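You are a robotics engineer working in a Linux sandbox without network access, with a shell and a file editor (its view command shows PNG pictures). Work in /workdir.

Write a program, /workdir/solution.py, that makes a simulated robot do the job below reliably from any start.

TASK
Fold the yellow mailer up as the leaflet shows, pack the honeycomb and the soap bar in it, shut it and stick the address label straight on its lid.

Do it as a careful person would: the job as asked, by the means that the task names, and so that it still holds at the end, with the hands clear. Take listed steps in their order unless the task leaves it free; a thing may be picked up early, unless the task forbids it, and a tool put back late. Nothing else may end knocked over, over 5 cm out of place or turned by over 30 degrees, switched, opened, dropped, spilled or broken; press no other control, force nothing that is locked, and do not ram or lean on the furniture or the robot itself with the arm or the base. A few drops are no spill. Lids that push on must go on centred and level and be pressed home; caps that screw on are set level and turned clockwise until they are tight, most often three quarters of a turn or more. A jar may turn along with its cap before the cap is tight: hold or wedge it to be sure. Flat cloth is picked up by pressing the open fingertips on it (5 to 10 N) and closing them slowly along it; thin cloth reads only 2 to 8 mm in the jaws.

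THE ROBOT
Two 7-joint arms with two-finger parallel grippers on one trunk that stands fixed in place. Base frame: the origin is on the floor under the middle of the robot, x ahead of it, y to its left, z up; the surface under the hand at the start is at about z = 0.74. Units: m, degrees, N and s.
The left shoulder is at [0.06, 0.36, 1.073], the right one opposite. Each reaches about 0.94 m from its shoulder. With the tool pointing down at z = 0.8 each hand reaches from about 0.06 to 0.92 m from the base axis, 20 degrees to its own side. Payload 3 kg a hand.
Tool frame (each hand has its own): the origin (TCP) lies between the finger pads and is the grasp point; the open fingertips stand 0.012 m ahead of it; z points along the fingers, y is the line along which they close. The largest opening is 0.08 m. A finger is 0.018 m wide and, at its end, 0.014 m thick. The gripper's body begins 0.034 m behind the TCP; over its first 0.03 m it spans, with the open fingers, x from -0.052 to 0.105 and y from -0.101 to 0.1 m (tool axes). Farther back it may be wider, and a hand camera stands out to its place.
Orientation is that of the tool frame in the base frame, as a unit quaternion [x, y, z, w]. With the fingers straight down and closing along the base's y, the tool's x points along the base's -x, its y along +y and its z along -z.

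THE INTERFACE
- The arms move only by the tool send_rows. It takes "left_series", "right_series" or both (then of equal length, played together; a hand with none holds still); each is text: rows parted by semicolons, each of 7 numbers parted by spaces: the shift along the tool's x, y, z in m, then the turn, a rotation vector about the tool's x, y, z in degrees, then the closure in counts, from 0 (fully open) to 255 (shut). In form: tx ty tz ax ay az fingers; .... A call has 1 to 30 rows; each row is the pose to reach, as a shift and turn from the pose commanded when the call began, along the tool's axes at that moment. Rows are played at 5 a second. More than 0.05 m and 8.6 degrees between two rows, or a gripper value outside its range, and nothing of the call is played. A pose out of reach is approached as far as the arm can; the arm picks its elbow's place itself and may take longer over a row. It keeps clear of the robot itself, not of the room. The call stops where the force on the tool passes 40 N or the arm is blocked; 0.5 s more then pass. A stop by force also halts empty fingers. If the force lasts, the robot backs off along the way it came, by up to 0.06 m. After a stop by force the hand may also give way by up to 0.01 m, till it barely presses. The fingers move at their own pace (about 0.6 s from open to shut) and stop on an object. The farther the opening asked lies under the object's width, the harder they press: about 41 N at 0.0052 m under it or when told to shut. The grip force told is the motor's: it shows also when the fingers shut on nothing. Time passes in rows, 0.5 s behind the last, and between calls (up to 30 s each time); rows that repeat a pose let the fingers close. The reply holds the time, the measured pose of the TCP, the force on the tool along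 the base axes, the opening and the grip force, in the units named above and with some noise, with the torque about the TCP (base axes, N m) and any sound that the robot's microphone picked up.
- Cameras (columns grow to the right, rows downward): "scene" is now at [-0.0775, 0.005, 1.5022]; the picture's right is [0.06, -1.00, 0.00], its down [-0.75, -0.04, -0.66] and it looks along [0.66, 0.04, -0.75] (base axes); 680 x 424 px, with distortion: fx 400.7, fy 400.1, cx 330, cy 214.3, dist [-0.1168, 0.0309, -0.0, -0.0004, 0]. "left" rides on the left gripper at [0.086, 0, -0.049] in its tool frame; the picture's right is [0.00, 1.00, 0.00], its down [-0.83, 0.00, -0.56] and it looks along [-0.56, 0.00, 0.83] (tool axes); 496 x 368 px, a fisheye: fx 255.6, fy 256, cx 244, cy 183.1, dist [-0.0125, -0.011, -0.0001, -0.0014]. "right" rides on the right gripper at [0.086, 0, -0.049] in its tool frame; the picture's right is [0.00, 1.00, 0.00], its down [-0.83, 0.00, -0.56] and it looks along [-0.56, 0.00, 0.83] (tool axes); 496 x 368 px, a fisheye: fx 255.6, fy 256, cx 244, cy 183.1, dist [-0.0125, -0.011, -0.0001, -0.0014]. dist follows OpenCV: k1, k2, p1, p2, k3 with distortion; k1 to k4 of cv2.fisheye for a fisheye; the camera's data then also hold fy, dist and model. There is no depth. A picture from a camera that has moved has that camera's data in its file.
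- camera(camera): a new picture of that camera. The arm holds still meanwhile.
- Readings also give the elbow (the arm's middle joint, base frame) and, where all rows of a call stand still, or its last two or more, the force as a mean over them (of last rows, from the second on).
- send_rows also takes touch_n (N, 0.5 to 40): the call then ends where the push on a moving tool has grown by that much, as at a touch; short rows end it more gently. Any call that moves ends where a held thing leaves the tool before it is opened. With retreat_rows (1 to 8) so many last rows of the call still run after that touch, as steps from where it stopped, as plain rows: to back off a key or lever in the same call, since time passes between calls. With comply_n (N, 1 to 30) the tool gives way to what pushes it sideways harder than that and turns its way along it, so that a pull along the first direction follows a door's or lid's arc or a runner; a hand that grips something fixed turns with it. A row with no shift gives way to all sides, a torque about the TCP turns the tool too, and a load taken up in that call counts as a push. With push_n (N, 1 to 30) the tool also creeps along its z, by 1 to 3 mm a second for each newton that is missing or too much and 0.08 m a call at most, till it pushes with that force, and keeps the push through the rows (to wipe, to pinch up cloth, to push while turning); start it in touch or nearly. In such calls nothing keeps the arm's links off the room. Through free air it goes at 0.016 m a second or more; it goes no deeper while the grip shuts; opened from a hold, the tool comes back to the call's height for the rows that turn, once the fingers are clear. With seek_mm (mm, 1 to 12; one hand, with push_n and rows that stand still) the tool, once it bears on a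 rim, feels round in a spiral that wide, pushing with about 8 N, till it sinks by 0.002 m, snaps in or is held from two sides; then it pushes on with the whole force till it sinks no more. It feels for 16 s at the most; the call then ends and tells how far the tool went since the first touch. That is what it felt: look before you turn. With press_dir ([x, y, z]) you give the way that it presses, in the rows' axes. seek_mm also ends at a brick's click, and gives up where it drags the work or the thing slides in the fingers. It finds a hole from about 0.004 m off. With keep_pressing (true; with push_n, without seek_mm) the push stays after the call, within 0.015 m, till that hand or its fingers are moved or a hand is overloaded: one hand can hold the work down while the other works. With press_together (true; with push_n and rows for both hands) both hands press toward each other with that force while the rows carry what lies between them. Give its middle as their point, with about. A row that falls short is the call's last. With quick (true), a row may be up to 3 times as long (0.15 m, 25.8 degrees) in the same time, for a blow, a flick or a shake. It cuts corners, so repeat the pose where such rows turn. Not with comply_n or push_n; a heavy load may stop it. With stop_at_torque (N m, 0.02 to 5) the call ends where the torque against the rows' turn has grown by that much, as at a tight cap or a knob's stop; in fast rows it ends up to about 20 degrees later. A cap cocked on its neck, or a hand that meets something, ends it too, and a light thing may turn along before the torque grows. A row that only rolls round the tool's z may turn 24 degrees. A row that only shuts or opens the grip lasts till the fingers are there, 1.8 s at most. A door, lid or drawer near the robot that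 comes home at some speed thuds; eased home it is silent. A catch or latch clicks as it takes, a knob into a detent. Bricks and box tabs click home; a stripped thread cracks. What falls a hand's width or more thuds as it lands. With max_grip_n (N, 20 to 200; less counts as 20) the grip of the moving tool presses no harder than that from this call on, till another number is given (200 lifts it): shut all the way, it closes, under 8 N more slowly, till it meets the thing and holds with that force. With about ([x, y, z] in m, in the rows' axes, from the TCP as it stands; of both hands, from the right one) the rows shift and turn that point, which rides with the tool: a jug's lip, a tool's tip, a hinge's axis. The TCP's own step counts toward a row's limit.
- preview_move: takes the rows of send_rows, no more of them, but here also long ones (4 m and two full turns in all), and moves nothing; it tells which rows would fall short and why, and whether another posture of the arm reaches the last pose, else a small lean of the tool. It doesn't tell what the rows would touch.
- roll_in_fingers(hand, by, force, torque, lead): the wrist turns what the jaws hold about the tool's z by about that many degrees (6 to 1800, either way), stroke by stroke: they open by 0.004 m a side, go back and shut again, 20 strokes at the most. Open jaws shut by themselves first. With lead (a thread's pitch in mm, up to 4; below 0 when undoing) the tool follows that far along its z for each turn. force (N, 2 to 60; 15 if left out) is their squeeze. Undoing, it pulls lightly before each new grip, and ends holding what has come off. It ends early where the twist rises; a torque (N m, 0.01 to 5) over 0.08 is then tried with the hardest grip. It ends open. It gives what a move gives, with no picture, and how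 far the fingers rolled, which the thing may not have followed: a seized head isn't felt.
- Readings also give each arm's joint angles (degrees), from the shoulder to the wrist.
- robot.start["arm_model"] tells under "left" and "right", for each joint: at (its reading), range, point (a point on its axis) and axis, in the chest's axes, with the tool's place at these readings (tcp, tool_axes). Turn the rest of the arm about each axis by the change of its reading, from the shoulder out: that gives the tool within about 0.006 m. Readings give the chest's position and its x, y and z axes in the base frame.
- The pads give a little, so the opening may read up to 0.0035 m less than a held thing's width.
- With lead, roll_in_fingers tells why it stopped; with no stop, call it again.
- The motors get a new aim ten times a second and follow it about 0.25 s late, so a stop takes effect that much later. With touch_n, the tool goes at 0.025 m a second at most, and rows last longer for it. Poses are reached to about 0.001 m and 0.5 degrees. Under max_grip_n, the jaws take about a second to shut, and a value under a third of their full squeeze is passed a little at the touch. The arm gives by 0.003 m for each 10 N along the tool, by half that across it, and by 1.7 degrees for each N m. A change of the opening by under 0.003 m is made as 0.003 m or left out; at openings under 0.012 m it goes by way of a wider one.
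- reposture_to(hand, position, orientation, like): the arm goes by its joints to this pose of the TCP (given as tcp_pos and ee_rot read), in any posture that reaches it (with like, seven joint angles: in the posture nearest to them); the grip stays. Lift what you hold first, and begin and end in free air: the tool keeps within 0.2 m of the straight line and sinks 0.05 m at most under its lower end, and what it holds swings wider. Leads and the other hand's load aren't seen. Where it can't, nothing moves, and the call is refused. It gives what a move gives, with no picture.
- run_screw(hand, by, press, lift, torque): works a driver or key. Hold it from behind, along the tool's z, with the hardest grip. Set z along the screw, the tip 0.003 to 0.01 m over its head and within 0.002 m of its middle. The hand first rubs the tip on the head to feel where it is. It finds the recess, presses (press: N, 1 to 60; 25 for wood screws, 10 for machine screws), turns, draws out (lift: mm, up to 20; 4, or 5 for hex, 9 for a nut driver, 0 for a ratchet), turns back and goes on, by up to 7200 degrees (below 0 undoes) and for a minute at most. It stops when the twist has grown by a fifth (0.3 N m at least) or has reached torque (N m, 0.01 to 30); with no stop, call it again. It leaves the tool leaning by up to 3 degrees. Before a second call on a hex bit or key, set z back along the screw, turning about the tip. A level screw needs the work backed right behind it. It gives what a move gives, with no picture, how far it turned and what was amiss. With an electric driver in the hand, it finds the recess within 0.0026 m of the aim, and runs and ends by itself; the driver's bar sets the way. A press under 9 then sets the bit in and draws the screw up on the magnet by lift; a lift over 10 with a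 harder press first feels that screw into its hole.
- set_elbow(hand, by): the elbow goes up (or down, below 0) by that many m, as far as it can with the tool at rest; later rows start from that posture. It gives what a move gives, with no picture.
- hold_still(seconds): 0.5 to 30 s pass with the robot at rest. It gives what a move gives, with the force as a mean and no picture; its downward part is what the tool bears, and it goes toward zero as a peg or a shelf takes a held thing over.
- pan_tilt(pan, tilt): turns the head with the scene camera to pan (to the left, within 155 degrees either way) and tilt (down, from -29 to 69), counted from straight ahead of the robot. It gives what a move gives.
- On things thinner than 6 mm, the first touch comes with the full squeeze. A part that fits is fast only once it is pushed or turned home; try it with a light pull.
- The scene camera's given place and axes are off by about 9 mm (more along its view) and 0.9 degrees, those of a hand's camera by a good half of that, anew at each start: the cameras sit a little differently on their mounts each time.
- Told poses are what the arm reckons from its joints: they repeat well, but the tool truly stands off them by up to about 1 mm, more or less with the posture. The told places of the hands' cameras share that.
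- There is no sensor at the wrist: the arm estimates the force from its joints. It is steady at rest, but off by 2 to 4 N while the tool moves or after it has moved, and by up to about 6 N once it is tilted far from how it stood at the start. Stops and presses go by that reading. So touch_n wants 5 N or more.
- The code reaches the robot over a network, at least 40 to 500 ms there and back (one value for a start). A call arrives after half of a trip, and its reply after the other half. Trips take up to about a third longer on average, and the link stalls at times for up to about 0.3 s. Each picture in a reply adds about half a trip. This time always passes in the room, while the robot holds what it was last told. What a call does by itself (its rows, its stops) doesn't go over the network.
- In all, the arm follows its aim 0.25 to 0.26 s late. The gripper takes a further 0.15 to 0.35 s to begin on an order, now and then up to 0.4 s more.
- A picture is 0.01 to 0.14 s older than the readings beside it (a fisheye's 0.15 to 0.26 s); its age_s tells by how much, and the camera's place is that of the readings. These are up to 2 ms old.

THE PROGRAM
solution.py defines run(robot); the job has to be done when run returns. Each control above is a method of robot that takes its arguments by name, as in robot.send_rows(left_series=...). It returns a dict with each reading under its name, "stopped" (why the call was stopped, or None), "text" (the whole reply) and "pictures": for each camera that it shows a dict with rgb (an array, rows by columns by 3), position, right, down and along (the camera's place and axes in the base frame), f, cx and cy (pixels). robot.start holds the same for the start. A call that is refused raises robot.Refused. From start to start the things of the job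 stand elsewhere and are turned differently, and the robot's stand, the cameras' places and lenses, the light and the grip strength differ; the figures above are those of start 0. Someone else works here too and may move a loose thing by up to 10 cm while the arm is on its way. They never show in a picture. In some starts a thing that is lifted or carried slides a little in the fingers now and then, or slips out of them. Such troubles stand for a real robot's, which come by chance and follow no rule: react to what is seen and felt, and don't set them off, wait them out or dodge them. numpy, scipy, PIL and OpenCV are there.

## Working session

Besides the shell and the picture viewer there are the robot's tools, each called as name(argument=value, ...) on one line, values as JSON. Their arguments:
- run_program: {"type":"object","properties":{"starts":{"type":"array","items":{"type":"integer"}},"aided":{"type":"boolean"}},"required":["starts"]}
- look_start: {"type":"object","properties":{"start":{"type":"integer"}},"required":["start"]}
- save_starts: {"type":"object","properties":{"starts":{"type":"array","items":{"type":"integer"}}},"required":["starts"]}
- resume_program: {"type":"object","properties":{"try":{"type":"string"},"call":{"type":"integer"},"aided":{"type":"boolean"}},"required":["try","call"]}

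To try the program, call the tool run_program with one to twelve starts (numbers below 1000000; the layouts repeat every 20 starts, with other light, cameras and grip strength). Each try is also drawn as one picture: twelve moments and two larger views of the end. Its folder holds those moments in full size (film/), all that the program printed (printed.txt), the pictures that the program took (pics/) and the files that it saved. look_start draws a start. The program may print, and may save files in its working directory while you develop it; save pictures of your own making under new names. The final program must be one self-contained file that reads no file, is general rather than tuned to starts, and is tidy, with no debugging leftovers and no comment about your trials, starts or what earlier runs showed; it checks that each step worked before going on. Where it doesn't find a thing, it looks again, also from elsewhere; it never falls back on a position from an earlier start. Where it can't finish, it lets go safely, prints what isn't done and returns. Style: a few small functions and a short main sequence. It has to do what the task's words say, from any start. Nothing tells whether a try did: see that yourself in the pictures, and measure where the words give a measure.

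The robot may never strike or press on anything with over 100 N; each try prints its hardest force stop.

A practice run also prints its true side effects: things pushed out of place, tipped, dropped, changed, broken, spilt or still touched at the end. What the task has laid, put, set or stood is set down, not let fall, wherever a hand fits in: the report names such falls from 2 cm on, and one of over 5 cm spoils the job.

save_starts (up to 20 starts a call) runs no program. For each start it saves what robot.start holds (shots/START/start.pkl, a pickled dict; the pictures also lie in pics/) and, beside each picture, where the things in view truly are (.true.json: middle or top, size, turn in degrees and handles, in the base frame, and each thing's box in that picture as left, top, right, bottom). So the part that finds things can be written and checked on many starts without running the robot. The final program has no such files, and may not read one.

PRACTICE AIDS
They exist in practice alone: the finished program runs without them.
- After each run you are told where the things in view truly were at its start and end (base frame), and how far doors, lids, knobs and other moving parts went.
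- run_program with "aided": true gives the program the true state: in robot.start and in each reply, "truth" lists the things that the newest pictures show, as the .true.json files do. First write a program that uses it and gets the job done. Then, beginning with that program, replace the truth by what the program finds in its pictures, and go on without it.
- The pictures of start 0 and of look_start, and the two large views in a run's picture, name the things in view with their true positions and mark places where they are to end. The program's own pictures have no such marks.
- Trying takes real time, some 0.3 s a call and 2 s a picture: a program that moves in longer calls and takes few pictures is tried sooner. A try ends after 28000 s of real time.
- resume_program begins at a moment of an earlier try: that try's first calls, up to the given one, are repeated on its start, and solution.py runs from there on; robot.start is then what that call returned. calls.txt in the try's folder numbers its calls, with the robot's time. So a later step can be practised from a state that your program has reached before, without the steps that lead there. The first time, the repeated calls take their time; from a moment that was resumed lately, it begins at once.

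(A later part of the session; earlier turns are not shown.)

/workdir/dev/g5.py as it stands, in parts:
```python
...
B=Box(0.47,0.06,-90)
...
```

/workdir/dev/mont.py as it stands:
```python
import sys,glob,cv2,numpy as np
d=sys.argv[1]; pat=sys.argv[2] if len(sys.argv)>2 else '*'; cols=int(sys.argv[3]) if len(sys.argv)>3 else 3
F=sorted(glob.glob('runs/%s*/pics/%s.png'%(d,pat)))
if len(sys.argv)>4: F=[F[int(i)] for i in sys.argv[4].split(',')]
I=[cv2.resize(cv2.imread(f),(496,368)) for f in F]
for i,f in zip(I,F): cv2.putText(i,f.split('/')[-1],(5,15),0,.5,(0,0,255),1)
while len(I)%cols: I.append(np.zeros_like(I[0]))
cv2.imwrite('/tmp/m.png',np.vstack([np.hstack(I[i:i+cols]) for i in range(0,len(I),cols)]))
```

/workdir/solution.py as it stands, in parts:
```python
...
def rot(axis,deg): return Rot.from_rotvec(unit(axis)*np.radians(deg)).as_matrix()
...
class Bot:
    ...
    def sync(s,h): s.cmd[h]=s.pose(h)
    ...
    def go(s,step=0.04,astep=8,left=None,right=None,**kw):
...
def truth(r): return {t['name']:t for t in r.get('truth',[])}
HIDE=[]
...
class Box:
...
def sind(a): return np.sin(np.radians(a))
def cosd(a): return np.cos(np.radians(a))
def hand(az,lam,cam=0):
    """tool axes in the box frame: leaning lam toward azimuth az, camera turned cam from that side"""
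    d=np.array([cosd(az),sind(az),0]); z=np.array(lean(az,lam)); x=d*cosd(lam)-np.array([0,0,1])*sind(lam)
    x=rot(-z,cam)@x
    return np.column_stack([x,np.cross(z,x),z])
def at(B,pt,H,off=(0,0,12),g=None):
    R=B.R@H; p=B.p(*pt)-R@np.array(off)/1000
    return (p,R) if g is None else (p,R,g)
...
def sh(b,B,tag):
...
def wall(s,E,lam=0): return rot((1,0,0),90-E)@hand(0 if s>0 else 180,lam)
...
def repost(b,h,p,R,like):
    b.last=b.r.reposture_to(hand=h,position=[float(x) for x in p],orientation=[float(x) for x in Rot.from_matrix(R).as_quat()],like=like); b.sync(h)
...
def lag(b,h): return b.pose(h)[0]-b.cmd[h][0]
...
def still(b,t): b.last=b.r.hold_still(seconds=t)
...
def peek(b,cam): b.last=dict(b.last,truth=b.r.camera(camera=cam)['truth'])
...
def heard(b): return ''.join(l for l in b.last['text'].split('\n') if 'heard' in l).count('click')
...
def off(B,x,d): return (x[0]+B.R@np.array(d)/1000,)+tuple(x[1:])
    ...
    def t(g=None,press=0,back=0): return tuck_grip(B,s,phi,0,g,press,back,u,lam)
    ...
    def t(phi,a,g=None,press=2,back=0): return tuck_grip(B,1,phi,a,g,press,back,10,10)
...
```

View /tmp/m.png

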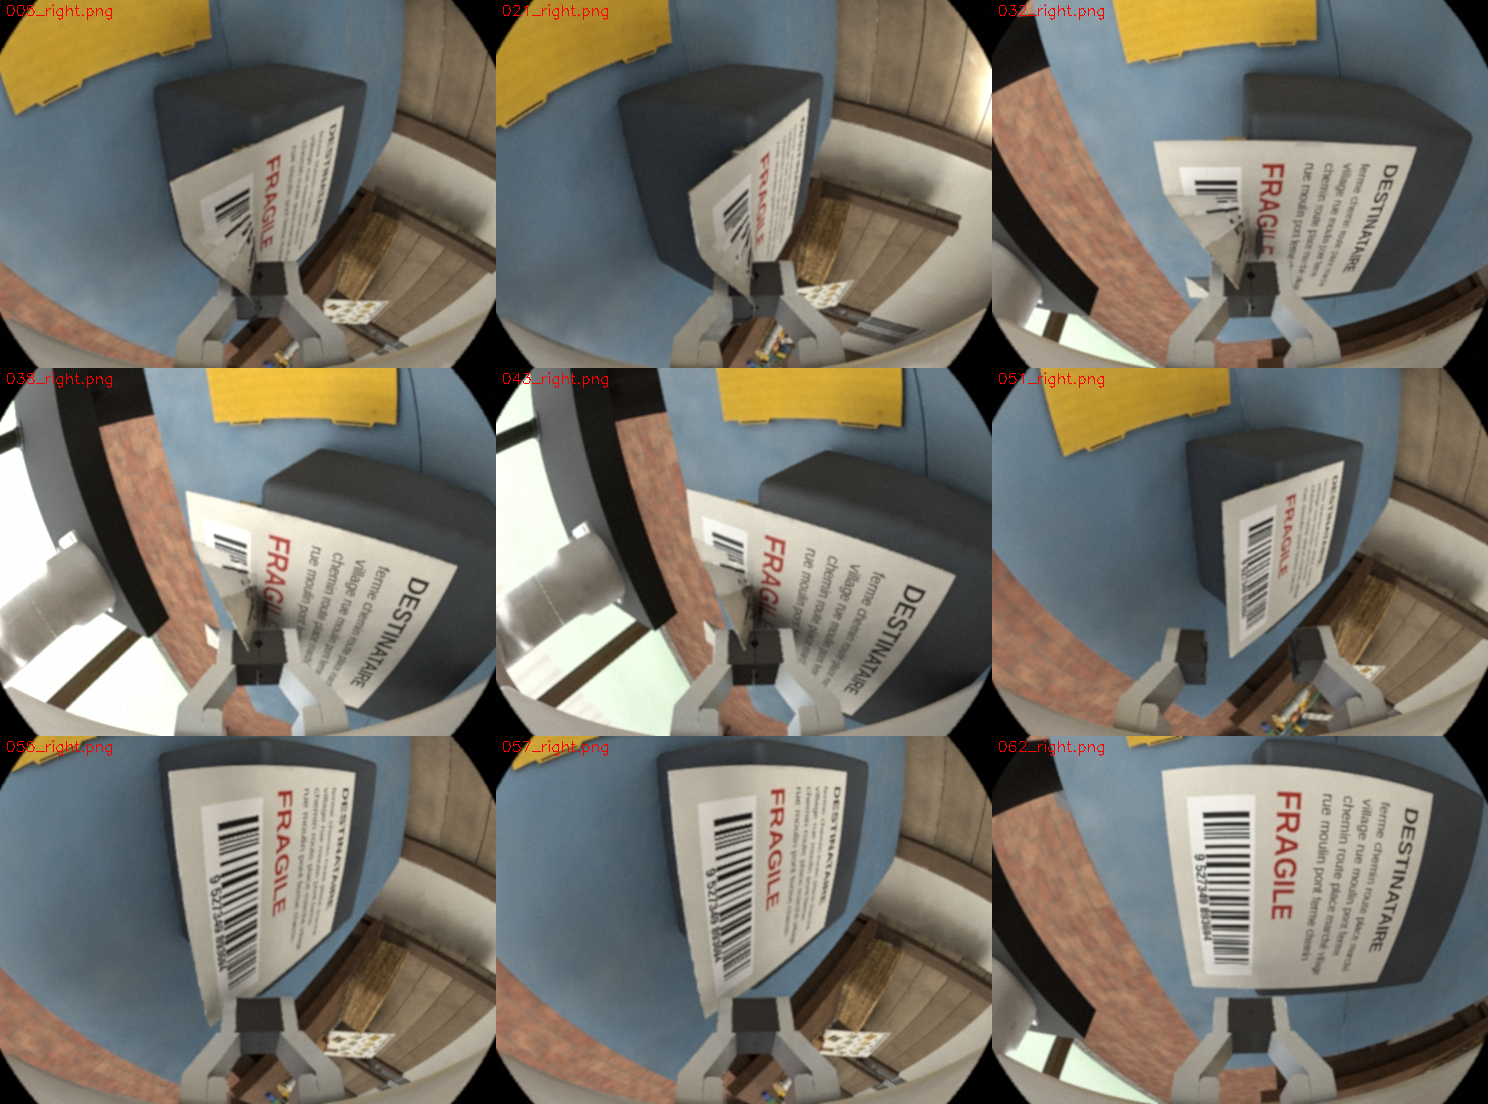

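```bash
cd /workdir; cat > dev/e39.py <<'E'
HIDE+='F B lfe rfe lbe rbe Lo Lt Li Ro Ri Rt lw rw tuck lid'.split()
def run(robot):
    b=Bot(robot); b.keep=False
    L=Box(0.5,-0.268,-104,0.815); U=[-36]
    def g(E,r,o=0,up=0,dv=0,du=0,lam=0): return at(L,(U[0]+du,dv-16.7-r*cosd(E),r*sind(E)+up),wall(1,E,lam) if E>200 else wall(-1,E,lam),(0,0,12),int(255*(1-o/80)))
    def p(tag):
        peek(b,'right'); T=truth(b.last); t=T.get('address label',{}); f=T.get('label feeder',{})
        print(tag,np.round(L.R.T@lag(b,'right')*1000),np.round(L.R.T@b.last['right_contact_force']),b.last['right_opening'],t.get('centre'),t.get('foot_top_z'),t.get('tilt'),f.get('centre'),b.last['stopped'] or '','short' if 'short' in b.last['text'] else '')
    def mv(tag,*a,**k): b.go(step=0.003,right=[g(*a,**k)]*2); p(tag)
    repost(b,'right',*g(45,60,up=40)[:2],[-20,40,40,150,-90,90,-100])
    b.go(right=[g(45,16,40,-5,-30),g(45,16,40,-5)])
    b.go(right=[g(45,16,20,-2)]*3+[g(45,16)]*5); p('corner')
    mv('pull',45,20); mv('90',90,16); mv('90 pull',90,20); mv('back',45,16)
    b.go(right=[g(45,16,40,-5)]*4+[g(45,16,40,-5,-30)]); U[0]=0
    b.go(right=[g(45,16,40,-5,-30),g(45,16,40,-5)]); b.go(right=[g(45,16,20,-2)]*3+[g(45,16)]*5); p('mid'); mv('90',90,16)
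    b.go(right=[at(L,(0,-16.7,16),wall(1,90,30)@rot((0,0,1),180),g=255)])
    f=lambda w:at(L,(-50,10,w),hand(180,50),g=255)
    b.go(left=[off(L,f(60),(-150,0,50)),f(20)]); b.go(step=0.004,left=[f(-8)]); sh(b,L,'hold')
    for r in (20,24,27,30):
        b.go(step=0.002,right=[at(L,(0,-16.7,r),wall(1,90,30)@rot((0,0,1),180),g=255)]*2); p('r%d'%r)
        if b.last['stopped']: break
E
cat dev/lib[0-4].py dev/e39.py > solution.py
```

```text
(no output)
```

run_program(starts=[0], aided=true)

```text
start 0: the program ran to its end; ended at 46 s after 40 calls; force stops 2, the hardest at 54 N; side effects: hp label feed is still touched; hp label is still touched; picture: runs/066_start0/film.png
truly, at the start (base frame, m): yellow mailer middle [0.515, 0.03, 0.741], turned -97.0 degrees; honeycomb middle [0.651, 0.3, 0.75], turned 115.0 degrees; yellow mailer inside top [0.519, 0.029, 0.743], turned -97.0 degrees; soap bar middle [0.652, 0.439, 0.749], turned 99.0 degrees; address label middle [0.5, -0.268, 0.815], turned -104.0 degrees; yellow mailer left inner wall middle [0.539, 0.218, 0.741], turned to 0.0 degrees (shut 90.0, open 0.0); yellow mailer left wall top middle [0.535, 0.184, 0.741], turned to 0.0 degrees (shut 90.0, open 0.0); yellow mailer left outer wall middle [0.53, 0.149, 0.741], turned to 0.0 degrees (shut 90.0, open 0.0); yellow mailer right front ear middle [0.409, -0.069, 0.741], turned to -0.0 degrees (shut 90.0, open 0.0); yellow mailer left front ear middle [0.438, 0.153, 0.741], turned to -0.0 degrees (shut 90.0, open 0.0); yellow mailer right outer wall middle [0.499, -0.089, 0.741], turned to 0.0 degrees (shut 90.0, open 0.0); yellow mailer front wall middle [0.423, 0.042, 0.741], turned to 0.0 degrees (shut 90.0, open 0.0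); yellow mailer left back ear middle [0.62, 0.13, 0.741], turned to 0.0 degrees (shut 90.0, open 0.0); yellow mailer right wall top middle [0.494, -0.124, 0.741], turned to 0.0 degrees (shut 90.0, open 0.0); yellow mailer right inner wall middle [0.49, -0.158, 0.741], turned to 0.0 degrees (shut 90.0, open 0.0); yellow mailer right back ear middle [0.591, -0.093, 0.741], turned to 0.0 degrees (shut 90.0, open 0.0)
truly, at the end (base frame, m): yellow mailer middle [0.515, 0.03, 0.741], turned -97.0 degrees; honeycomb middle [0.651, 0.3, 0.75], turned 115.0 degrees; yellow mailer inside top [0.519, 0.029, 0.743], turned -97.0 degrees; soap bar middle [0.652, 0.439, 0.749], turned 99.0 degrees; address label middle [0.499, -0.269, 0.832], turned -103.0 degrees; label feeder middle [0.531, -0.276, 0.777], turned -103.0 degrees; yellow mailer right inner wall middle [0.49, -0.158, 0.741], turned to 0.0 degrees (shut 90.0, open 0.0); yellow mailer right wall top middle [0.494, -0.124, 0.741], turned to 0.0 degrees (shut 90.0, open 0.0); yellow mailer right outer wall middle [0.499, -0.089, 0.741], turned to 0.0 degrees (shut 90.0, open 0.0); yellow mailer right back ear middle [0.591, -0.093, 0.741], turned to 0.0 degrees (shut 90.0, open 0.0); yellow mailer right front ear middle [0.409, -0.069, 0.741], turned to -0.0 degrees (shut 90.0, open 0.0); yellow mailer right lid wing middle [0.685, -0.094, 0.741], turned to 0.0 degrees (shut 90.0, open 0.0); yellow mailer back wall middle [0.607, 0.018, 0.741], turned to -0.0 degrees (shut 90.0, open 0.0); yellow mailer front wall middle [0.423, 0.042, 0.741], turned to 0.0 degrees (shut 90.0, open 0.0); yellow mailer lid middle [0.697, 0.006, 0.741], turned to -0.0 degrees (shut 90.0, open 0.0); yellow mailer tuck flap middle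 [0.784, -0.005, 0.741], turned to -0.0 degrees (shut 90.0, open 0.0)
truly, parts that move: yellow mailer left inner wall turns from 90 (shut) to 0 (open) degrees: 0 at the start, 0 to 0 on the way, 0 at the end; yellow mailer left wall top turns from 90 (shut) to 0 (open) degrees: 0 at the start, 0 to 0 on the way, 0 at the end; yellow mailer left outer wall turns from 90 (shut) to 0 (open) degrees: 0 at the start, 0 to 0 on the way, 0 at the end; yellow mailer right front ear turns from 90 (shut) to 0 (open) degrees: -0 at the start, -0 to -0 on the way, -0 at the end; yellow mailer left front ear turns from 90 (shut) to 0 (open) degrees: -0 at the start, -0 to -0 on the way, -0 at the end; yellow mailer right outer wall turns from 90 (shut) to 0 (open) degrees: 0 at the start, 0 to 0 on the way, 0 at the end; yellow mailer front wall turns from 90 (shut) to 0 (open) degrees: 0 at the start, 0 to 0 on the way, 0 at the end; yellow mailer left back ear turns from 90 (shut) to 0 (open) degrees: 0 at the start, 0 to 0 on the way, 0 at the end
corner [0. 0. 0.] [ 2. -2.  0.] 0.0002 [0.501, -0.269, 0.827] [0.814, 0.839] 0 [0.533, -0.276, 0.777] stopped in row 5 (right hand): the force on the tool passed its limit at 43 N (the readings are from after the stop); the commanded pose is now the measured one 
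pull [-1.  1.  1.] [-1.  0.  2.] 0.0002 [0.501, -0.269, 0.827] [0.814, 0.839] 0 [0.533, -0.276, 0.777]  
90 [-1.  1.  1.] [1. 2. 1.] 0.0002 [0.501, -0.272, 0.832] [0.814, 0.849] 0 [0.533, -0.276, 0.777]  
90 pull [-0.  1. -0.] [ 2.  3. -0.] 0.0002 [0.501, -0.272, 0.832] [0.814, 0.851] 2 [0.533, -0.276, 0.777]  
back [-1.  1.  1.] [2. 3. 3.] 0.0002 [0.501, -0.269, 0.827] [0.815, 0.839] 0 [0.533, -0.276, 0.777]  
mid [0. 0. 0.] [ 1. -0.  0.] 0.0004 [0.5, -0.268, 0.827] [0.815, 0.839] 0 [0.532, -0.276, 0.777] stopped in row 5 (right hand): the force on the tool passed its limit at 54 N (the readings are from after the stop); the commanded pose is now the measured one 
90 [ 1. -0. -0.] [ 5. -0.  1.] 0.0004 [0.5, -0.268, 0.832] [0.815, 0.849] 0 [0.532, -0.276, 0.777]  
hold    l e[1,4,15] F[-2,-2,29] r e[-4,0,2] F[-11,2,6]  | [0.515, 0.03, 0.741] y-97 t0
r20 [-4. -0. -2.] [-10.   4.  -3.] 0.0004 [0.499, -0.269, 0.832] [0.815, 0.849] 0 [0.531, -0.276, 0.777]  
r24 [-4. -0. -5.] [-11.   5. -13.] 0.0004 [0.499, -0.269, 0.832] [0.815, 0.849] 0 [0.531, -0.276, 0.777]  
r27 [-3. -0. -7.] [-10.   5. -17.] 0.0004 [0.499, -0.269, 0.832] [0.815, 0.849] 0 [0.531, -0.276, 0.777]  
r30 [-2. -0. -6.] [ -5.   3. -17.] 0.0002 [0.499, -0.269, 0.832] [0.815, 0.849] 0 [0.531, -0.276, 0.777]
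```

```bash
cd /workdir; python3 dev/mont.py 066 '*right' 3 1,2,3,4,5,6,7,8,11
```

```text
(no output)
```

View /tmp/m.png

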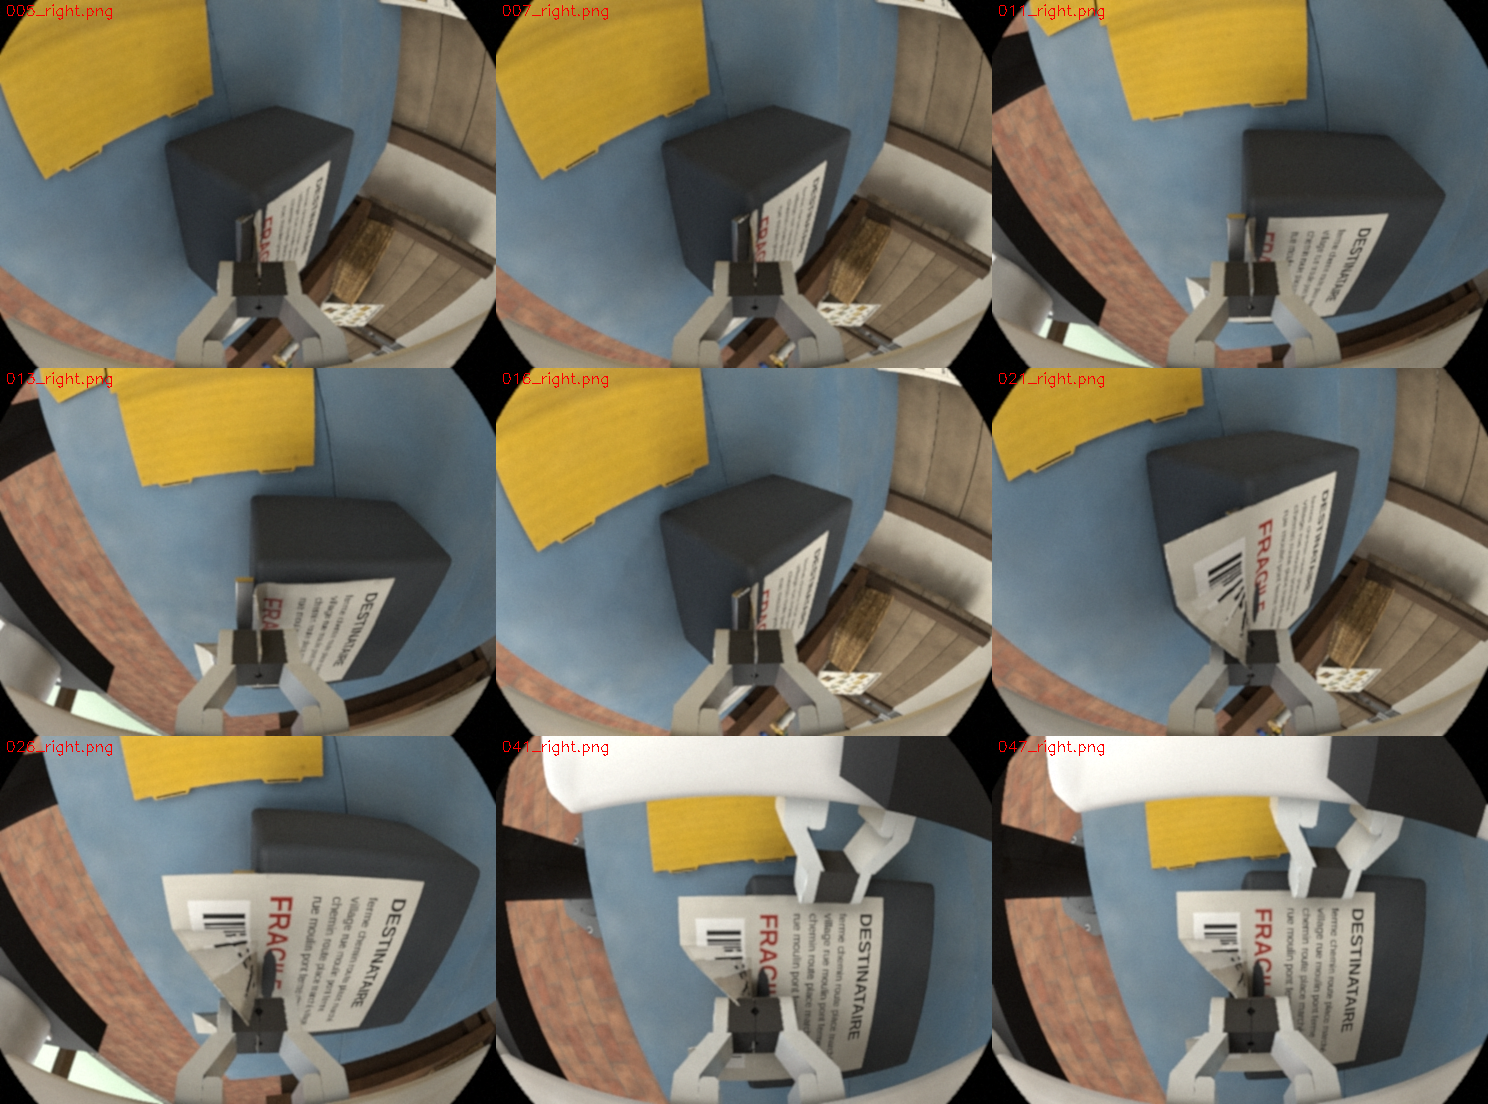

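```bash
cd /workdir; cat > dev/e39.py <<'E'
HIDE+='F B lfe rfe lbe rbe Lo Lt Li Ro Ri Rt lw rw tuck lid'.split()
def run(robot):
    b=Bot(robot); b.keep=False
    L=Box(0.5,-0.268,-104,0.815); U=[-36]
    def g(E,r,o=0,up=0,dv=0,du=0,lam=0): return at(L,(U[0]+du,dv-16.7-r*cosd(E),r*sind(E)+up),wall(-1,E,lam),(0,0,12),int(255*(1-o/80)))
    def p(tag):
        peek(b,'left'); T=truth(b.last); t=T.get('address label',{}); f=T.get('label feeder',{})
        print(tag,np.round(L.R.T@lag(b,'right')*1000),np.round(L.R.T@b.last['right_contact_force']),b.last['right_opening'],t.get('centre'),t.get('foot_top_z'),t.get('tilt'),t.get('yaw'),f.get('centre'),(b.last['stopped'] or '')[:80],'short' if 'short' in b.last['text'] else '')
    def mv(tag,*a,**k): b.go(step=0.003,right=[g(*a,**k)]*2); p(tag)
    repost(b,'right',*g(45,60,up=40)[:2],[-20,40,40,150,-90,90,-100])
    b.go(left=[at(L,(-400,120,150),hand(180,20)),at(L,(-200,130,90),hand(140,35,0))])
    b.go(right=[g(45,19,40,-5,-30),g(45,19,40,-5)])
    b.go(right=[g(45,19)]*6); p('corner')
    for up in (3,6,10,15,25,40,70): mv('up%d'%up,45,19,up=up,du=up*.15)
    peek(b,'right')
E
cat dev/lib[0-4].py dev/e39.py > solution.py
```

```text
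(no output)
```

run_program(starts=[0], aided=true)

```text
start 0: the program ran to its end; ended at 30 s after 25 calls; force stops 0; side effects: hp label is still touched; picture: runs/067_start0/film.png
truly, at the start (base frame, m): yellow mailer middle [0.515, 0.03, 0.741], turned -97.0 degrees; honeycomb middle [0.651, 0.3, 0.75], turned 115.0 degrees; yellow mailer inside top [0.519, 0.029, 0.743], turned -97.0 degrees; soap bar middle [0.652, 0.439, 0.749], turned 99.0 degrees; address label middle [0.5, -0.268, 0.815], turned -104.0 degrees; yellow mailer left inner wall middle [0.539, 0.218, 0.741], turned to 0.0 degrees (shut 90.0, open 0.0); yellow mailer left wall top middle [0.535, 0.184, 0.741], turned to 0.0 degrees (shut 90.0, open 0.0); yellow mailer left outer wall middle [0.53, 0.149, 0.741], turned to 0.0 degrees (shut 90.0, open 0.0); yellow mailer right front ear middle [0.409, -0.069, 0.741], turned to -0.0 degrees (shut 90.0, open 0.0); yellow mailer left front ear middle [0.438, 0.153, 0.741], turned to -0.0 degrees (shut 90.0, open 0.0); yellow mailer right outer wall middle [0.499, -0.089, 0.741], turned to 0.0 degrees (shut 90.0, open 0.0); yellow mailer front wall middle [0.423, 0.042, 0.741], turned to 0.0 degrees (shut 90.0, open 0.0); yellow mailer left back ear middle [0.62, 0.13, 0.741], turned to 0.0 degrees (shut 90.0, open 0.0); yellow mailer right wall top middle [0.494, -0.124, 0.741], turned to 0.0 degrees (shut 90.0, open 0.0); yellow mailer right inner wall middle [0.49, -0.158, 0.741], turned to 0.0 degrees (shut 90.0, open 0.0); yellow mailer right back ear middle [0.591, -0.093, 0.741], turned to 0.0 degrees (shut 90.0, open 0.0)
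truly, at the end (base frame, m): yellow mailer middle [0.515, 0.03, 0.741], turned -97.0 degrees; yellow mailer inside top [0.519, 0.029, 0.743], turned -97.0 degrees; address label middle [0.49, -0.275, 0.864], turned -109.0 degrees; label feeder middle [0.532, -0.277, 0.777], turned -103.0 degrees; yellow mailer right lid wing middle [0.685, -0.094, 0.741], turned to 0.0 degrees (shut 90.0, open 0.0); yellow mailer right inner wall middle [0.49, -0.158, 0.741], turned to 0.0 degrees (shut 90.0, open 0.0); yellow mailer lid middle [0.697, 0.006, 0.741], turned to -0.0 degrees (shut 90.0, open 0.0); yellow mailer right back ear middle [0.591, -0.093, 0.741], turned to 0.0 degrees (shut 90.0, open 0.0); yellow mailer right wall top middle [0.494, -0.124, 0.741], turned to 0.0 degrees (shut 90.0, open 0.0); yellow mailer back wall middle [0.607, 0.018, 0.741], turned to -0.0 degrees (shut 90.0, open 0.0); yellow mailer tuck flap middle [0.784, -0.005, 0.741], turned to -0.0 degrees (shut 90.0, open 0.0); yellow mailer right outer wall middle [0.499, -0.089, 0.741], turned to 0.0 degrees (shut 90.0, open 0.0); yellow mailer right front ear middle [0.409, -0.069, 0.741], turned to -0.0 degrees (shut 90.0, open 0.0); yellow mailer left lid wing middle [0.711, 0.105, 0.741], turned to 0.0 degrees (shut 90.0, open 0.0); yellow mailer left back ear middle [0.62, 0.13, 0.741], turned to 0.0 degrees (shut 90.0, open 0.0); yellow mailer front wall middle [0.423, 0.042, 0.741], turned to 0.0 degrees (shut 90.0, open 0.0)
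truly, parts that move: yellow mailer left inner wall turns from 90 (shut) to 0 (open) degrees: 0 at the start, 0 to 0 on the way, 0 at the end; yellow mailer left wall top turns from 90 (shut) to 0 (open) degrees: 0 at the start, 0 to 0 on the way, 0 at the end; yellow mailer left outer wall turns from 90 (shut) to 0 (open) degrees: 0 at the start, 0 to 0 on the way, 0 at the end; yellow mailer right front ear turns from 90 (shut) to 0 (open) degrees: -0 at the start, -0 to -0 on the way, -0 at the end; yellow mailer left front ear turns from 90 (shut) to 0 (open) degrees: -0 at the start, -0 to -0 on the way, -0 at the end; yellow mailer right outer wall turns from 90 (shut) to 0 (open) degrees: 0 at the start, 0 to 0 on the way, 0 at the end; yellow mailer front wall turns from 90 (shut) to 0 (open) degrees: 0 at the start, 0 to 0 on the way, 0 at the end; yellow mailer left back ear turns from 90 (shut) to 0 (open) degrees: 0 at the start, 0 to 0 on the way, 0 at the end
corner [-1. -3.  4.] [ 5. -6. 11.] 0.0 [0.501, -0.269, 0.826] [0.814, 0.839] 0 -104.0 [0.533, -0.276, 0.777]  
up3 [-1. -2.  2.] [ 0. -5.  4.] 0.0 [0.501, -0.269, 0.827] [0.814, 0.839] 0 -104.0 [0.533, -0.276, 0.777]  
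up6 [-2. -2. -1.] [-1. -2. -2.] 0.0 [0.501, -0.269, 0.827] [0.814, 0.84] 0 -104.0 [0.533, -0.276, 0.777]  
up10 [-1. -2. -4.] [ -2.   0. -10.] 0.0002 [0.501, -0.27, 0.828] [0.814, 0.841] 0 -104.0 [0.533, -0.276, 0.778]  
up15 [-1.  1. -4.] [  1.   4. -12.] 0.0 [0.504, -0.272, 0.832] [0.817, 0.847] 3 -103.0 [0.534, -0.277, 0.781]  
up25 [-0.  0. -0.] [ 3.  2. -0.] 0.0 [0.502, -0.273, 0.837] [0.815, 0.86] 20 -104.0 [0.532, -0.277, 0.777]  
up40 [-0.  1. -0.] [ 3.  1. -1.] 0.0 [0.499, -0.275, 0.845] [0.815, 0.875] 33 -105.0 [0.532, -0.277, 0.777]  
up70 [-1.  0. -0.] [1. 1. 0.] 0.0 [0.49, -0.275, 0.864] [0.819, 0.908] 57 -109.0 [0.532, -0.277, 0.777]
```

```bash
cd /workdir; python3 - <<'E'
import cv2,glob,numpy as np
F=sorted(glob.glob('runs/067_start0/pics/*left.png'))[1:]
I=[cv2.resize(cv2.imread(f)[90:270,130:360],None,fx=2.2,fy=2.2,interpolation=cv2.INTER_CUBIC)[::-1,::-1] for f in F]
r=cv2.imread(sorted(glob.glob('runs/067_start0/pics/*right.png'))[-1]); I.append(cv2.resize(r,I[0].shape[1::-1]))
cv2.imwrite('/tmp/m.png',np.vstack([np.hstack(I[i:i+3]) for i in (0,3,6)]))
E
```

```text
(no output)
```

View /tmp/m.png

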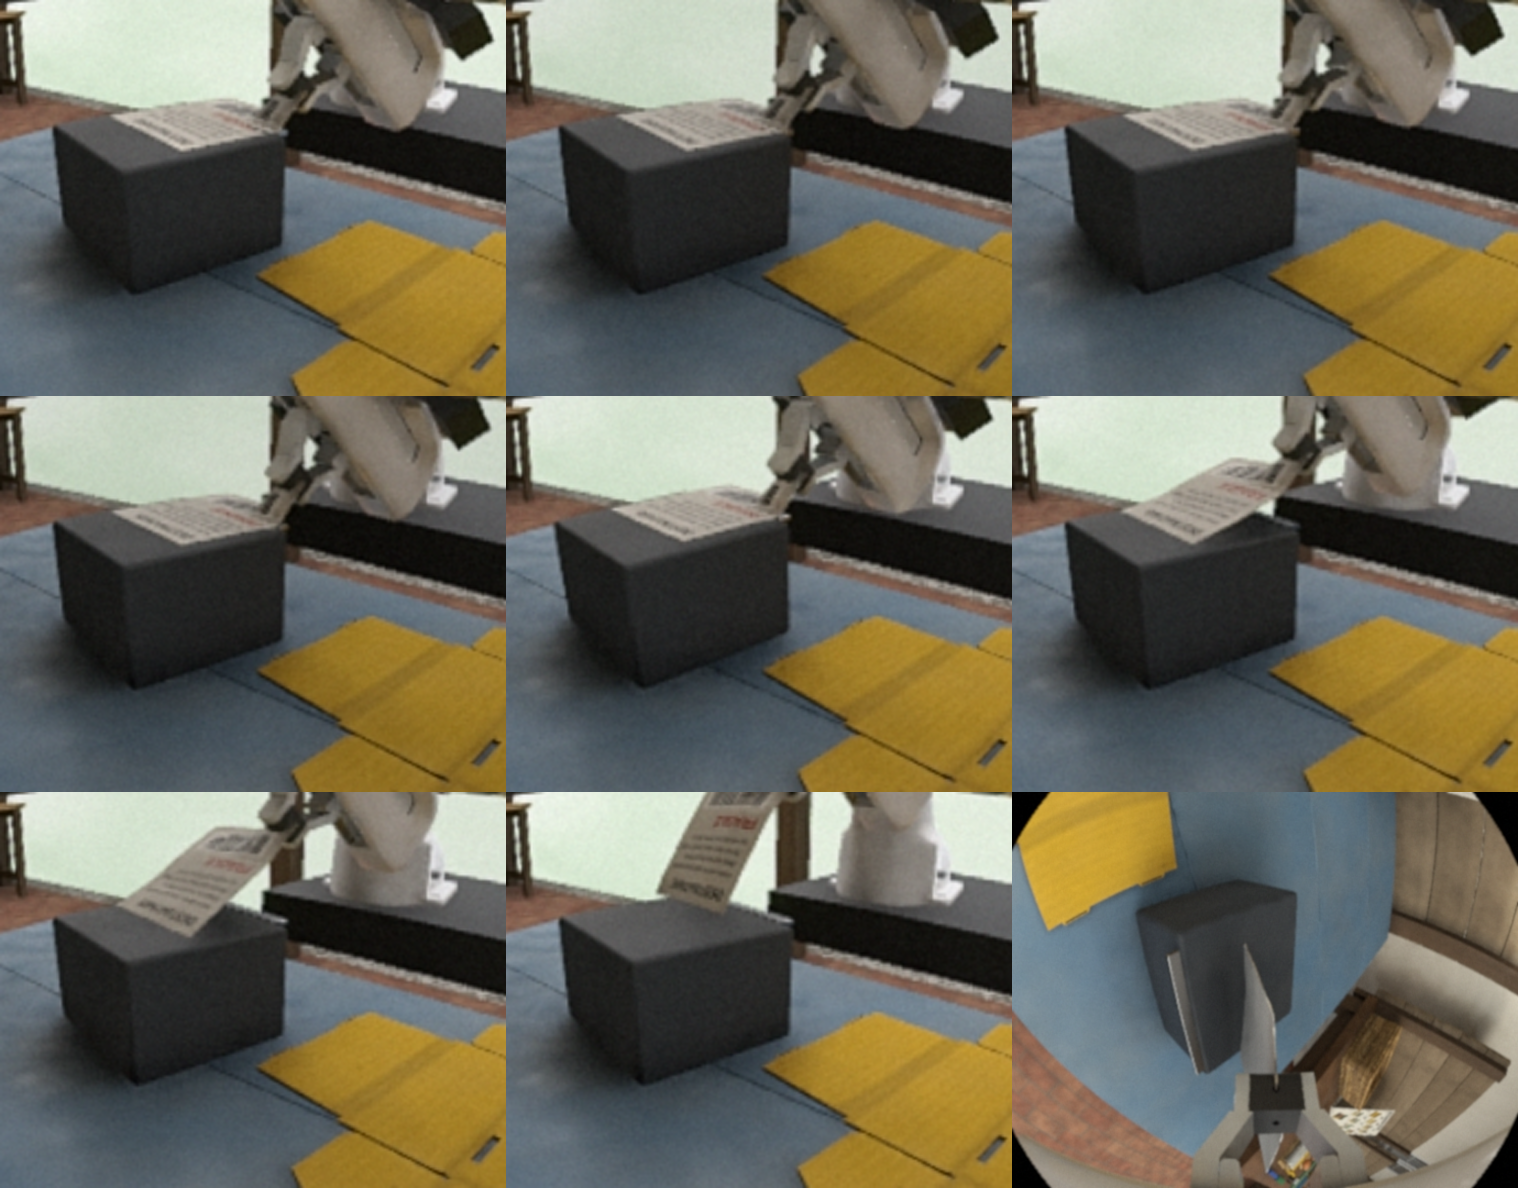

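```bash
cd /workdir
cat > dev/e40.py <<'E'
HIDE+='F B lfe rfe lbe rbe Lo Lt Li Ro Ri Rt lw rw tuck lid'.split()
def run(robot):
    b=Bot(robot); b.last=b.r.hold_still(seconds=.5); b.sync('left'); b.sync('right'); b.keep=False
    L=Box(0.489,-0.282,-93,0.815); B=Box(0.518,0.079,-89); T=Box(*B.p(14,2,0)[:2],B.yaw,0.8055)
    def g(L,o=0,up=0,dv=0,E=45,r=19): return at(L,(36,dv-16.7-r*cosd(E),r*sind(E)+up),wall(-1,E,10),(0,0,12),int(255*(1-o/80)))
    def p(tag,cam='right'):
        peek(b,cam); T=truth(b.last); t=T.get('address label',{}); f=T.get('label feeder',{})
        print(tag,np.round(L.R.T@lag(b,'right')*1000),np.round(L.R.T@b.last['right_contact_force']),b.last['right_opening'],t.get('centre'),t.get('foot_top_z'),t.get('tilt'),t.get('yaw'),f.get('centre'),(b.last['stopped'] or '')[:80],'short' if 'short' in b.last['text'] else '',heard(b) or '')
    repost(b,'right',*g(L,0,60,-30)[:2],[-20,40,40,150,-90,90,-100])
    b.go(right=[g(L,40,-5,-30),g(L,40,-5)]); b.go(right=[g(L)]*6); p('corner')
    for up in (3,6,9,12,16,25):
        b.go(step=0.003,right=[g(L,0,up)]*2); p('up%d'%up)
    b.go(step=0.015,right=[g(L,0,60,10),g(L,0,110,10)]); p('hang')
    b.go(left=[at(B,(-200,160,140),hand(130,35,0))],right=[g(T,0,110,30)]); p('over','left')
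    for a in (70,58,50,40,25,10,0):
        up,dv=66.7*sind(a),66.7*(1-cosd(a))
        b.go(step=0.004,right=[g(T,0,up if a<60 else 70,dv if a<60 else 31)]*2); p('a%d'%a,'left')
    still(b,2); b.go(right=[g(T,8)]*4); p('open8','left'); b.go(step=0.004,right=[g(T,8,20,-20)]); p('away','left'); b.go(right=[g(T,8,100,-60)]); p('end','scene')
    print(T.o)
E
cat dev/lib[0-4].py dev/e40.py > solution.py
```

```text
(no output)
```

resume_program(try="060_start0", call=295, aided=true)

```text
start 0: the program ran to its end; ended at 648 s after 43 calls; force stops 8, the hardest at 49 N; side effects: none; picture: runs/068_start0/film.png
truly, at the start (base frame, m): yellow mailer middle [0.515, 0.03, 0.741], turned -97.0 degrees; honeycomb middle [0.651, 0.3, 0.75], turned 115.0 degrees; yellow mailer inside top [0.519, 0.029, 0.743], turned -97.0 degrees; soap bar middle [0.652, 0.439, 0.749], turned 99.0 degrees; address label middle [0.5, -0.268, 0.815], turned -104.0 degrees; yellow mailer left inner wall middle [0.539, 0.218, 0.741], turned to 0.0 degrees (shut 90.0, open 0.0); yellow mailer left wall top middle [0.535, 0.184, 0.741], turned to 0.0 degrees (shut 90.0, open 0.0); yellow mailer left outer wall middle [0.53, 0.149, 0.741], turned to 0.0 degrees (shut 90.0, open 0.0); yellow mailer right front ear middle [0.409, -0.069, 0.741], turned to -0.0 degrees (shut 90.0, open 0.0); yellow mailer left front ear middle [0.438, 0.153, 0.741], turned to -0.0 degrees (shut 90.0, open 0.0); yellow mailer right outer wall middle [0.499, -0.089, 0.741], turned to 0.0 degrees (shut 90.0, open 0.0); yellow mailer front wall middle [0.423, 0.042, 0.741], turned to 0.0 degrees (shut 90.0, open 0.0); yellow mailer left back ear middle [0.62, 0.13, 0.741],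 turned to 0.0 degrees (shut 90.0, open 0.0); yellow mailer right wall top middle [0.494, -0.124, 0.741], turned to 0.0 degrees (shut 90.0, open 0.0); yellow mailer right inner wall middle [0.49, -0.158, 0.741], turned to 0.0 degrees (shut 90.0, open 0.0); yellow mailer right back ear middle [0.591, -0.093, 0.741], turned to 0.0 degrees (shut 90.0, open 0.0)
truly, at the end (base frame, m): yellow mailer middle [0.533, 0.188, 0.741], turned -94.0 degrees; yellow mailer inside top [0.537, 0.188, 0.743], turned -94.0 degrees; address label middle [0.397, 0.019, 0.815], turned -95.0 degrees; label feeder middle [0.429, 0.016, 0.777], turned -95.0 degrees; yellow mailer left wall top middle [0.539, 0.273, 0.804], turned to 91.5 degrees (shut 90.0, open 0.0); yellow mailer right wall top middle [0.527, 0.103, 0.805], turned to 88.9 degrees (shut 90.0, open 0.0); yellow mailer back wall middle [0.594, 0.184, 0.773], turned to 91.0 degrees (shut 90.0, open 0.0); yellow mailer left lid wing middle [0.539, 0.262, 0.779], turned to 98.2 degrees (shut 90.0, open 0.0); yellow mailer left outer wall middle [0.54, 0.277, 0.773], turned to 89.6 degrees (shut 90.0, open 0.0); yellow mailer left inner wall middle [0.539, 0.27, 0.773], turned to 87.9 degrees (shut 90.0, open 0.0); yellow mailer lid middle [0.534, 0.188, 0.803], turned to 90.9 degrees (shut 90.0, open 0.0); yellow mailer right outer wall middle [0.527, 0.1, 0.773], turned to 89.6 degrees (shut 90.0, open 0.0); yellow mailer right lid wing middle [0.528, 0.113, 0.779], turned to 92.7 degrees (shut 90.0, open 0.0); yellow mailer right inner wall middle [0.528, 0.107, 0.774], turned to 90.5 degrees (shut 90.0, open 0.0); yellow mailer front wall middle [0.472, 0.193, 0.773], turned to 89.3 degrees (shut 90.0, open 0.0); leaflet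 middle [0.981, 0.056, 0.873], turned -86.0 degrees
truly, parts that move: yellow mailer left inner wall turns from 90 (shut) to 0 (open) degrees: 0 at the start, 0 to 87.9 on the way, 87.9 at the end; yellow mailer left wall top turns from 90 (shut) to 0 (open) degrees: 0 at the start, 0 to 91.5 on the way, 91.5 at the end; yellow mailer left outer wall turns from 90 (shut) to 0 (open) degrees: 0 at the start, 0 to 89.6 on the way, 89.6 at the end; yellow mailer right front ear turns from 90 (shut) to 0 (open) degrees: -0 at the start, -0 to -0 on the way, -0 at the end; yellow mailer left front ear turns from 90 (shut) to 0 (open) degrees: -0 at the start, -0 to -0 on the way, -0 at the end; yellow mailer right outer wall turns from 90 (shut) to 0 (open) degrees: 0 at the start, 0 to 90 on the way, 89.6 at the end; yellow mailer front wall turns from 90 (shut) to 0 (open) degrees: 0 at the start, 0 to 89.3 on the way, 89.3 at the end; yellow mailer left back ear turns from 90 (shut) to 0 (open) degrees: 0 at the start, 0 to 0 on the way, 0 at the end
86, -0.291, 0.827] [0.814, 0.84] 0 -88.0 [0.519, -0.29, 0.778]   
up9 [-0.  0. -4.] [ -1.   2. -14.] 0.0006 [0.487, -0.291, 0.829] [0.816, 0.843] 1 -88.0 [0.519, -0.29, 0.779]   
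up12 [ 0.  1. -4.] [  1.   3. -15.] 0.0006 [0.487, -0.291, 0.831] [0.817, 0.846] 3 -89.0 [0.518, -0.291, 0.781]   
up16 [ 0.  0. -4.] [  1.   3. -16.] 0.0004 [0.488, -0.292, 0.834] [0.818, 0.849] 5 -89.0 [0.517, -0.291, 0.782]   
up25 [ 1. -1. -1.] [  1.   2. -16.] 0.0004 [0.487, -0.293, 0.842] [0.822, 0.861] 12 -90.0 [0.511, -0.293, 0.789]   
hang [1. 0. 0.] [  1.  -2. -21.] 0.0006 [0.494, -0.302, 0.905] [0.86, 0.95] 52 -99.0 [0.484, -0.307, 0.856]   
over [1. 1. 1.] [  2.  -2. -21.] 0.0011 [0.548, 0.042, 0.894] [0.846, 0.941] 53 -98.0 [0.537, 0.035, 0.846]   
a70 [ 1.  1. 13.] [12. -5.  8.] 0.0011 [0.548, 0.041, 0.867] [0.819, 0.914] 53 -98.0 [0.538, 0.035, 0.819]   
a58 [0. 0. 0.] [  2.  -0. -14.] 0.0017 [0.547, 0.042, 0.867] [0.819, 0.914] 54 -99.0 [0.535, 0.036, 0.819] stopped in row 5 (right hand): the force on the tool passed its limit at 44 N (t  
a50 [0. 0. 0.] [  2.  -2. -12.] 0.0015 [0.541, 0.041, 0.866] [0.819, 0.913] 54 -99.0 [0.53, 0.036, 0.818] stopped in row 8 (right hand): the force on the tool passed its limit at 43 N (t  
a40 [0. 0. 0.] [  3.  -2. -13.] 0.0017 [0.536, 0.041, 0.866] [0.819, 0.913] 54 -99.0 [0.525, 0.035, 0.818] stopped in row 8 (right hand): the force on the tool passed its limit at 46 N (t  
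a25 [0. 0. 0.] [  3.  -2. -11.] 0.0017 [0.532, 0.041, 0.866] [0.82, 0.912] 53 -99.0 [0.522, 0.035, 0.818] stopped in row 7 (right hand): the force on the tool passed its limit at 47 N (t  
a10 [0. 0. 0.] [  3.  -2. -10.] 0.0015 [0.526, 0.04, 0.866] [0.821, 0.911] 51 -99.0 [0.517, 0.035, 0.817] stopped in row 7 (right hand): the force on the tool passed its limit at 49 N (t  
a0 [0. 0. 0.] [ 4. -2. -8.] 0.0015 [0.524, 0.04, 0.865] [0.821, 0.91] 51 -100.0 [0.515, 0.035, 0.817] stopped in row 7 (right hand): the force on the tool passed its limit at 49 N (t  
open8 [0. 0. 0.] [ 8. -3.  2.] 0.0025 [0.528, 0.038, 0.865] [0.819, 0.911] 53 -101.0 [0.517, 0.034, 0.816] stopped in row 2 (right hand): the force on the tool passed its limit at 47 N (t  
away [0. 0. 0.] [ 3. -6.  2.] 0.0088 [0.478, 0.033, 0.851] [0.826, 0.875] 30 -101.0 [0.488, 0.031, 0.802] stopped in row 16 (right hand): the force on the tool passed its limit at 47 N (  
end [ 1.  1. -1.] [ 3. -0. -0.] 0.0078 [0.397, 0.019, 0.815] [0.814, 0.816] 0 -95.0 [0.429, 0.016, 0.777]   
[0.5202 0.065  0.8055]
```

```bash
cd /workdir; head -4 runs/068_start0/printed.txt; python3 dev/mont.py 068 '*right' 3 0,1,2,3,4,5
```

```text
corner [-0. -2.  2.] [ 2. -6.  5.] 0.0004 [0.486, -0.291, 0.827] [0.814, 0.84] 0 -88.0 [0.519, -0.29, 0.777]   
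up3 [-0. -2. -0.] [ 1. -4. -3.] 0.0006 [0.486, -0.291, 0.827] [0.814, 0.84] 0 -88.0 [0.519, -0.29, 0.777]   
up6 [-0. -1. -3.] [ -1.  -2. -11.] 0.0006 [0.486, -0.291, 0.827] [0.814, 0.84] 0 -88.0 [0.519, -0.29, 0.778]   
up9 [-0.  0. -4.] [ -1.   2. -14.] 0.0006 [0.487, -0.291, 0.829] [0.816, 0.843] 1 -88.0 [0.519, -0.29, 0.779]   
```

View /tmp/m.png

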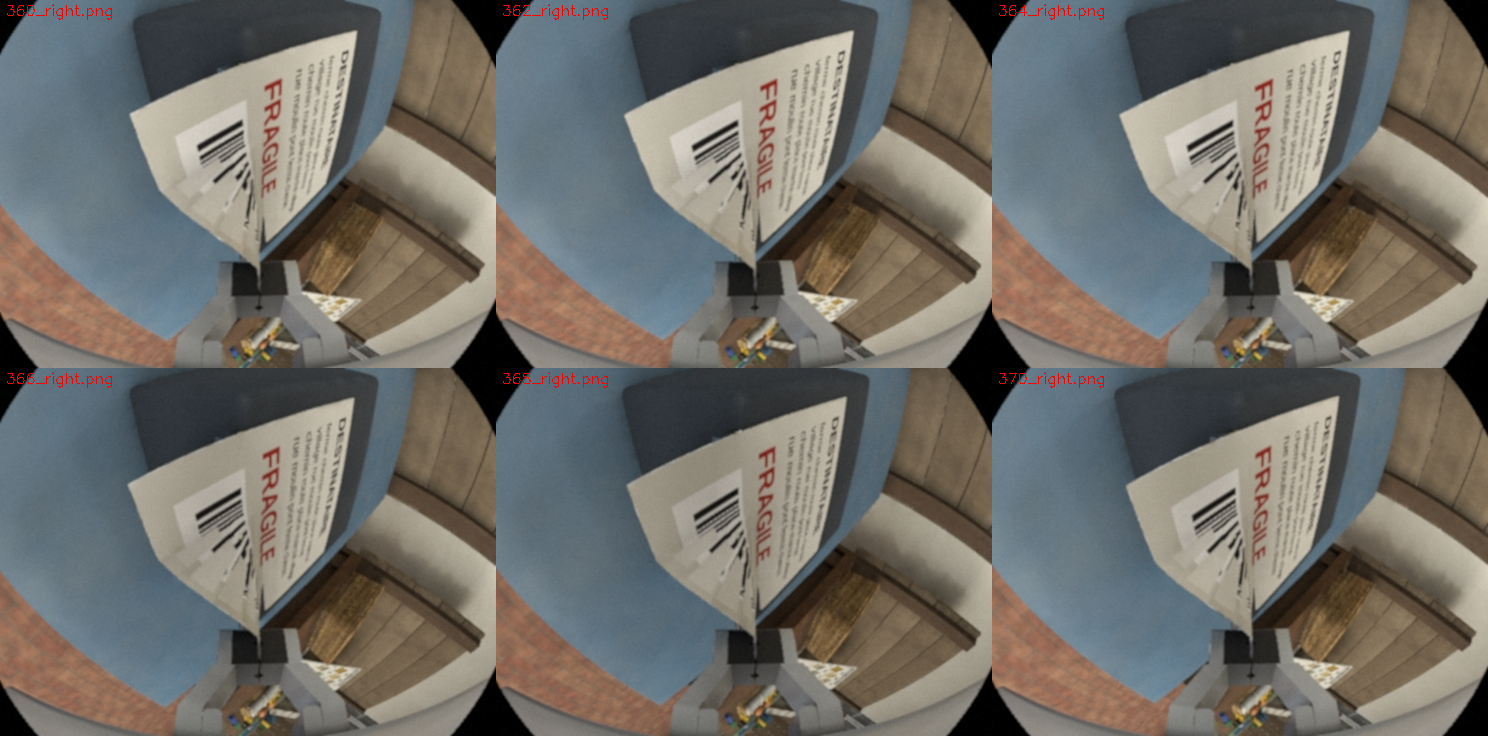

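```bash
cd /workdir; cat > dev/e39.py <<'E'
HIDE+='F B lfe rfe lbe rbe Lo Lt Li Ro Ri Rt lw rw tuck lid'.split()
def run(robot):
    b=Bot(robot); b.keep=False
    S={'L':Box(0.5,-0.268,-104,0.815),'u':0}
    def g(E,r,o=0,up=0,dv=0,du=0,lam=0): return at(S['L'],(S['u']+du,dv-16.7-r*cosd(E),r*sind(E)+up),wall(-1,E,lam),(0,0,12),int(255*(1-o/80)))
    def p(tag):
        L=S['L']; peek(b,'right'); T=truth(b.last); t=T.get('address label',{}); f=T.get('label feeder',{})
        print(S['u'],tag,np.round(L.R.T@lag(b,'right')*1000),np.round(L.R.T@b.last['right_contact_force']),b.last['right_opening'],t.get('foot_top_z'),t.get('tilt'),f.get('centre'),f.get('tilt'),'STOP' if b.last['stopped'] else '','short' if 'short' in b.last['text'] else '')
        return t,f
    def mv(tag,*a,**k): b.go(step=0.003,right=[g(*a,**k)]*2); return p(tag)
    repost(b,'right',*g(45,60,up=60)[:2],[-20,40,40,150,-90,90,-100])
    for u in (36,-36,0):
        S['u']=u
        b.go(right=[g(45,19,40,-5,-30),g(45,19,40,-5)]); b.go(right=[g(45,21)]*6); p('grip')
        mv('90',90,21); mv('90+4',90,25); t,f=mv('90+8',90,29); mv('90',90,21); mv('45',45,21)
        b.go(right=[g(45,21,40,-5)]*4+[g(45,21,40,-5,-30)]); t,f=p('open'); S['L']=Box(*t['centre'][:2],t['yaw'],0.815)
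E
cat dev/lib[0-4].py dev/e39.py > solution.py
```

```text
(no output)
```

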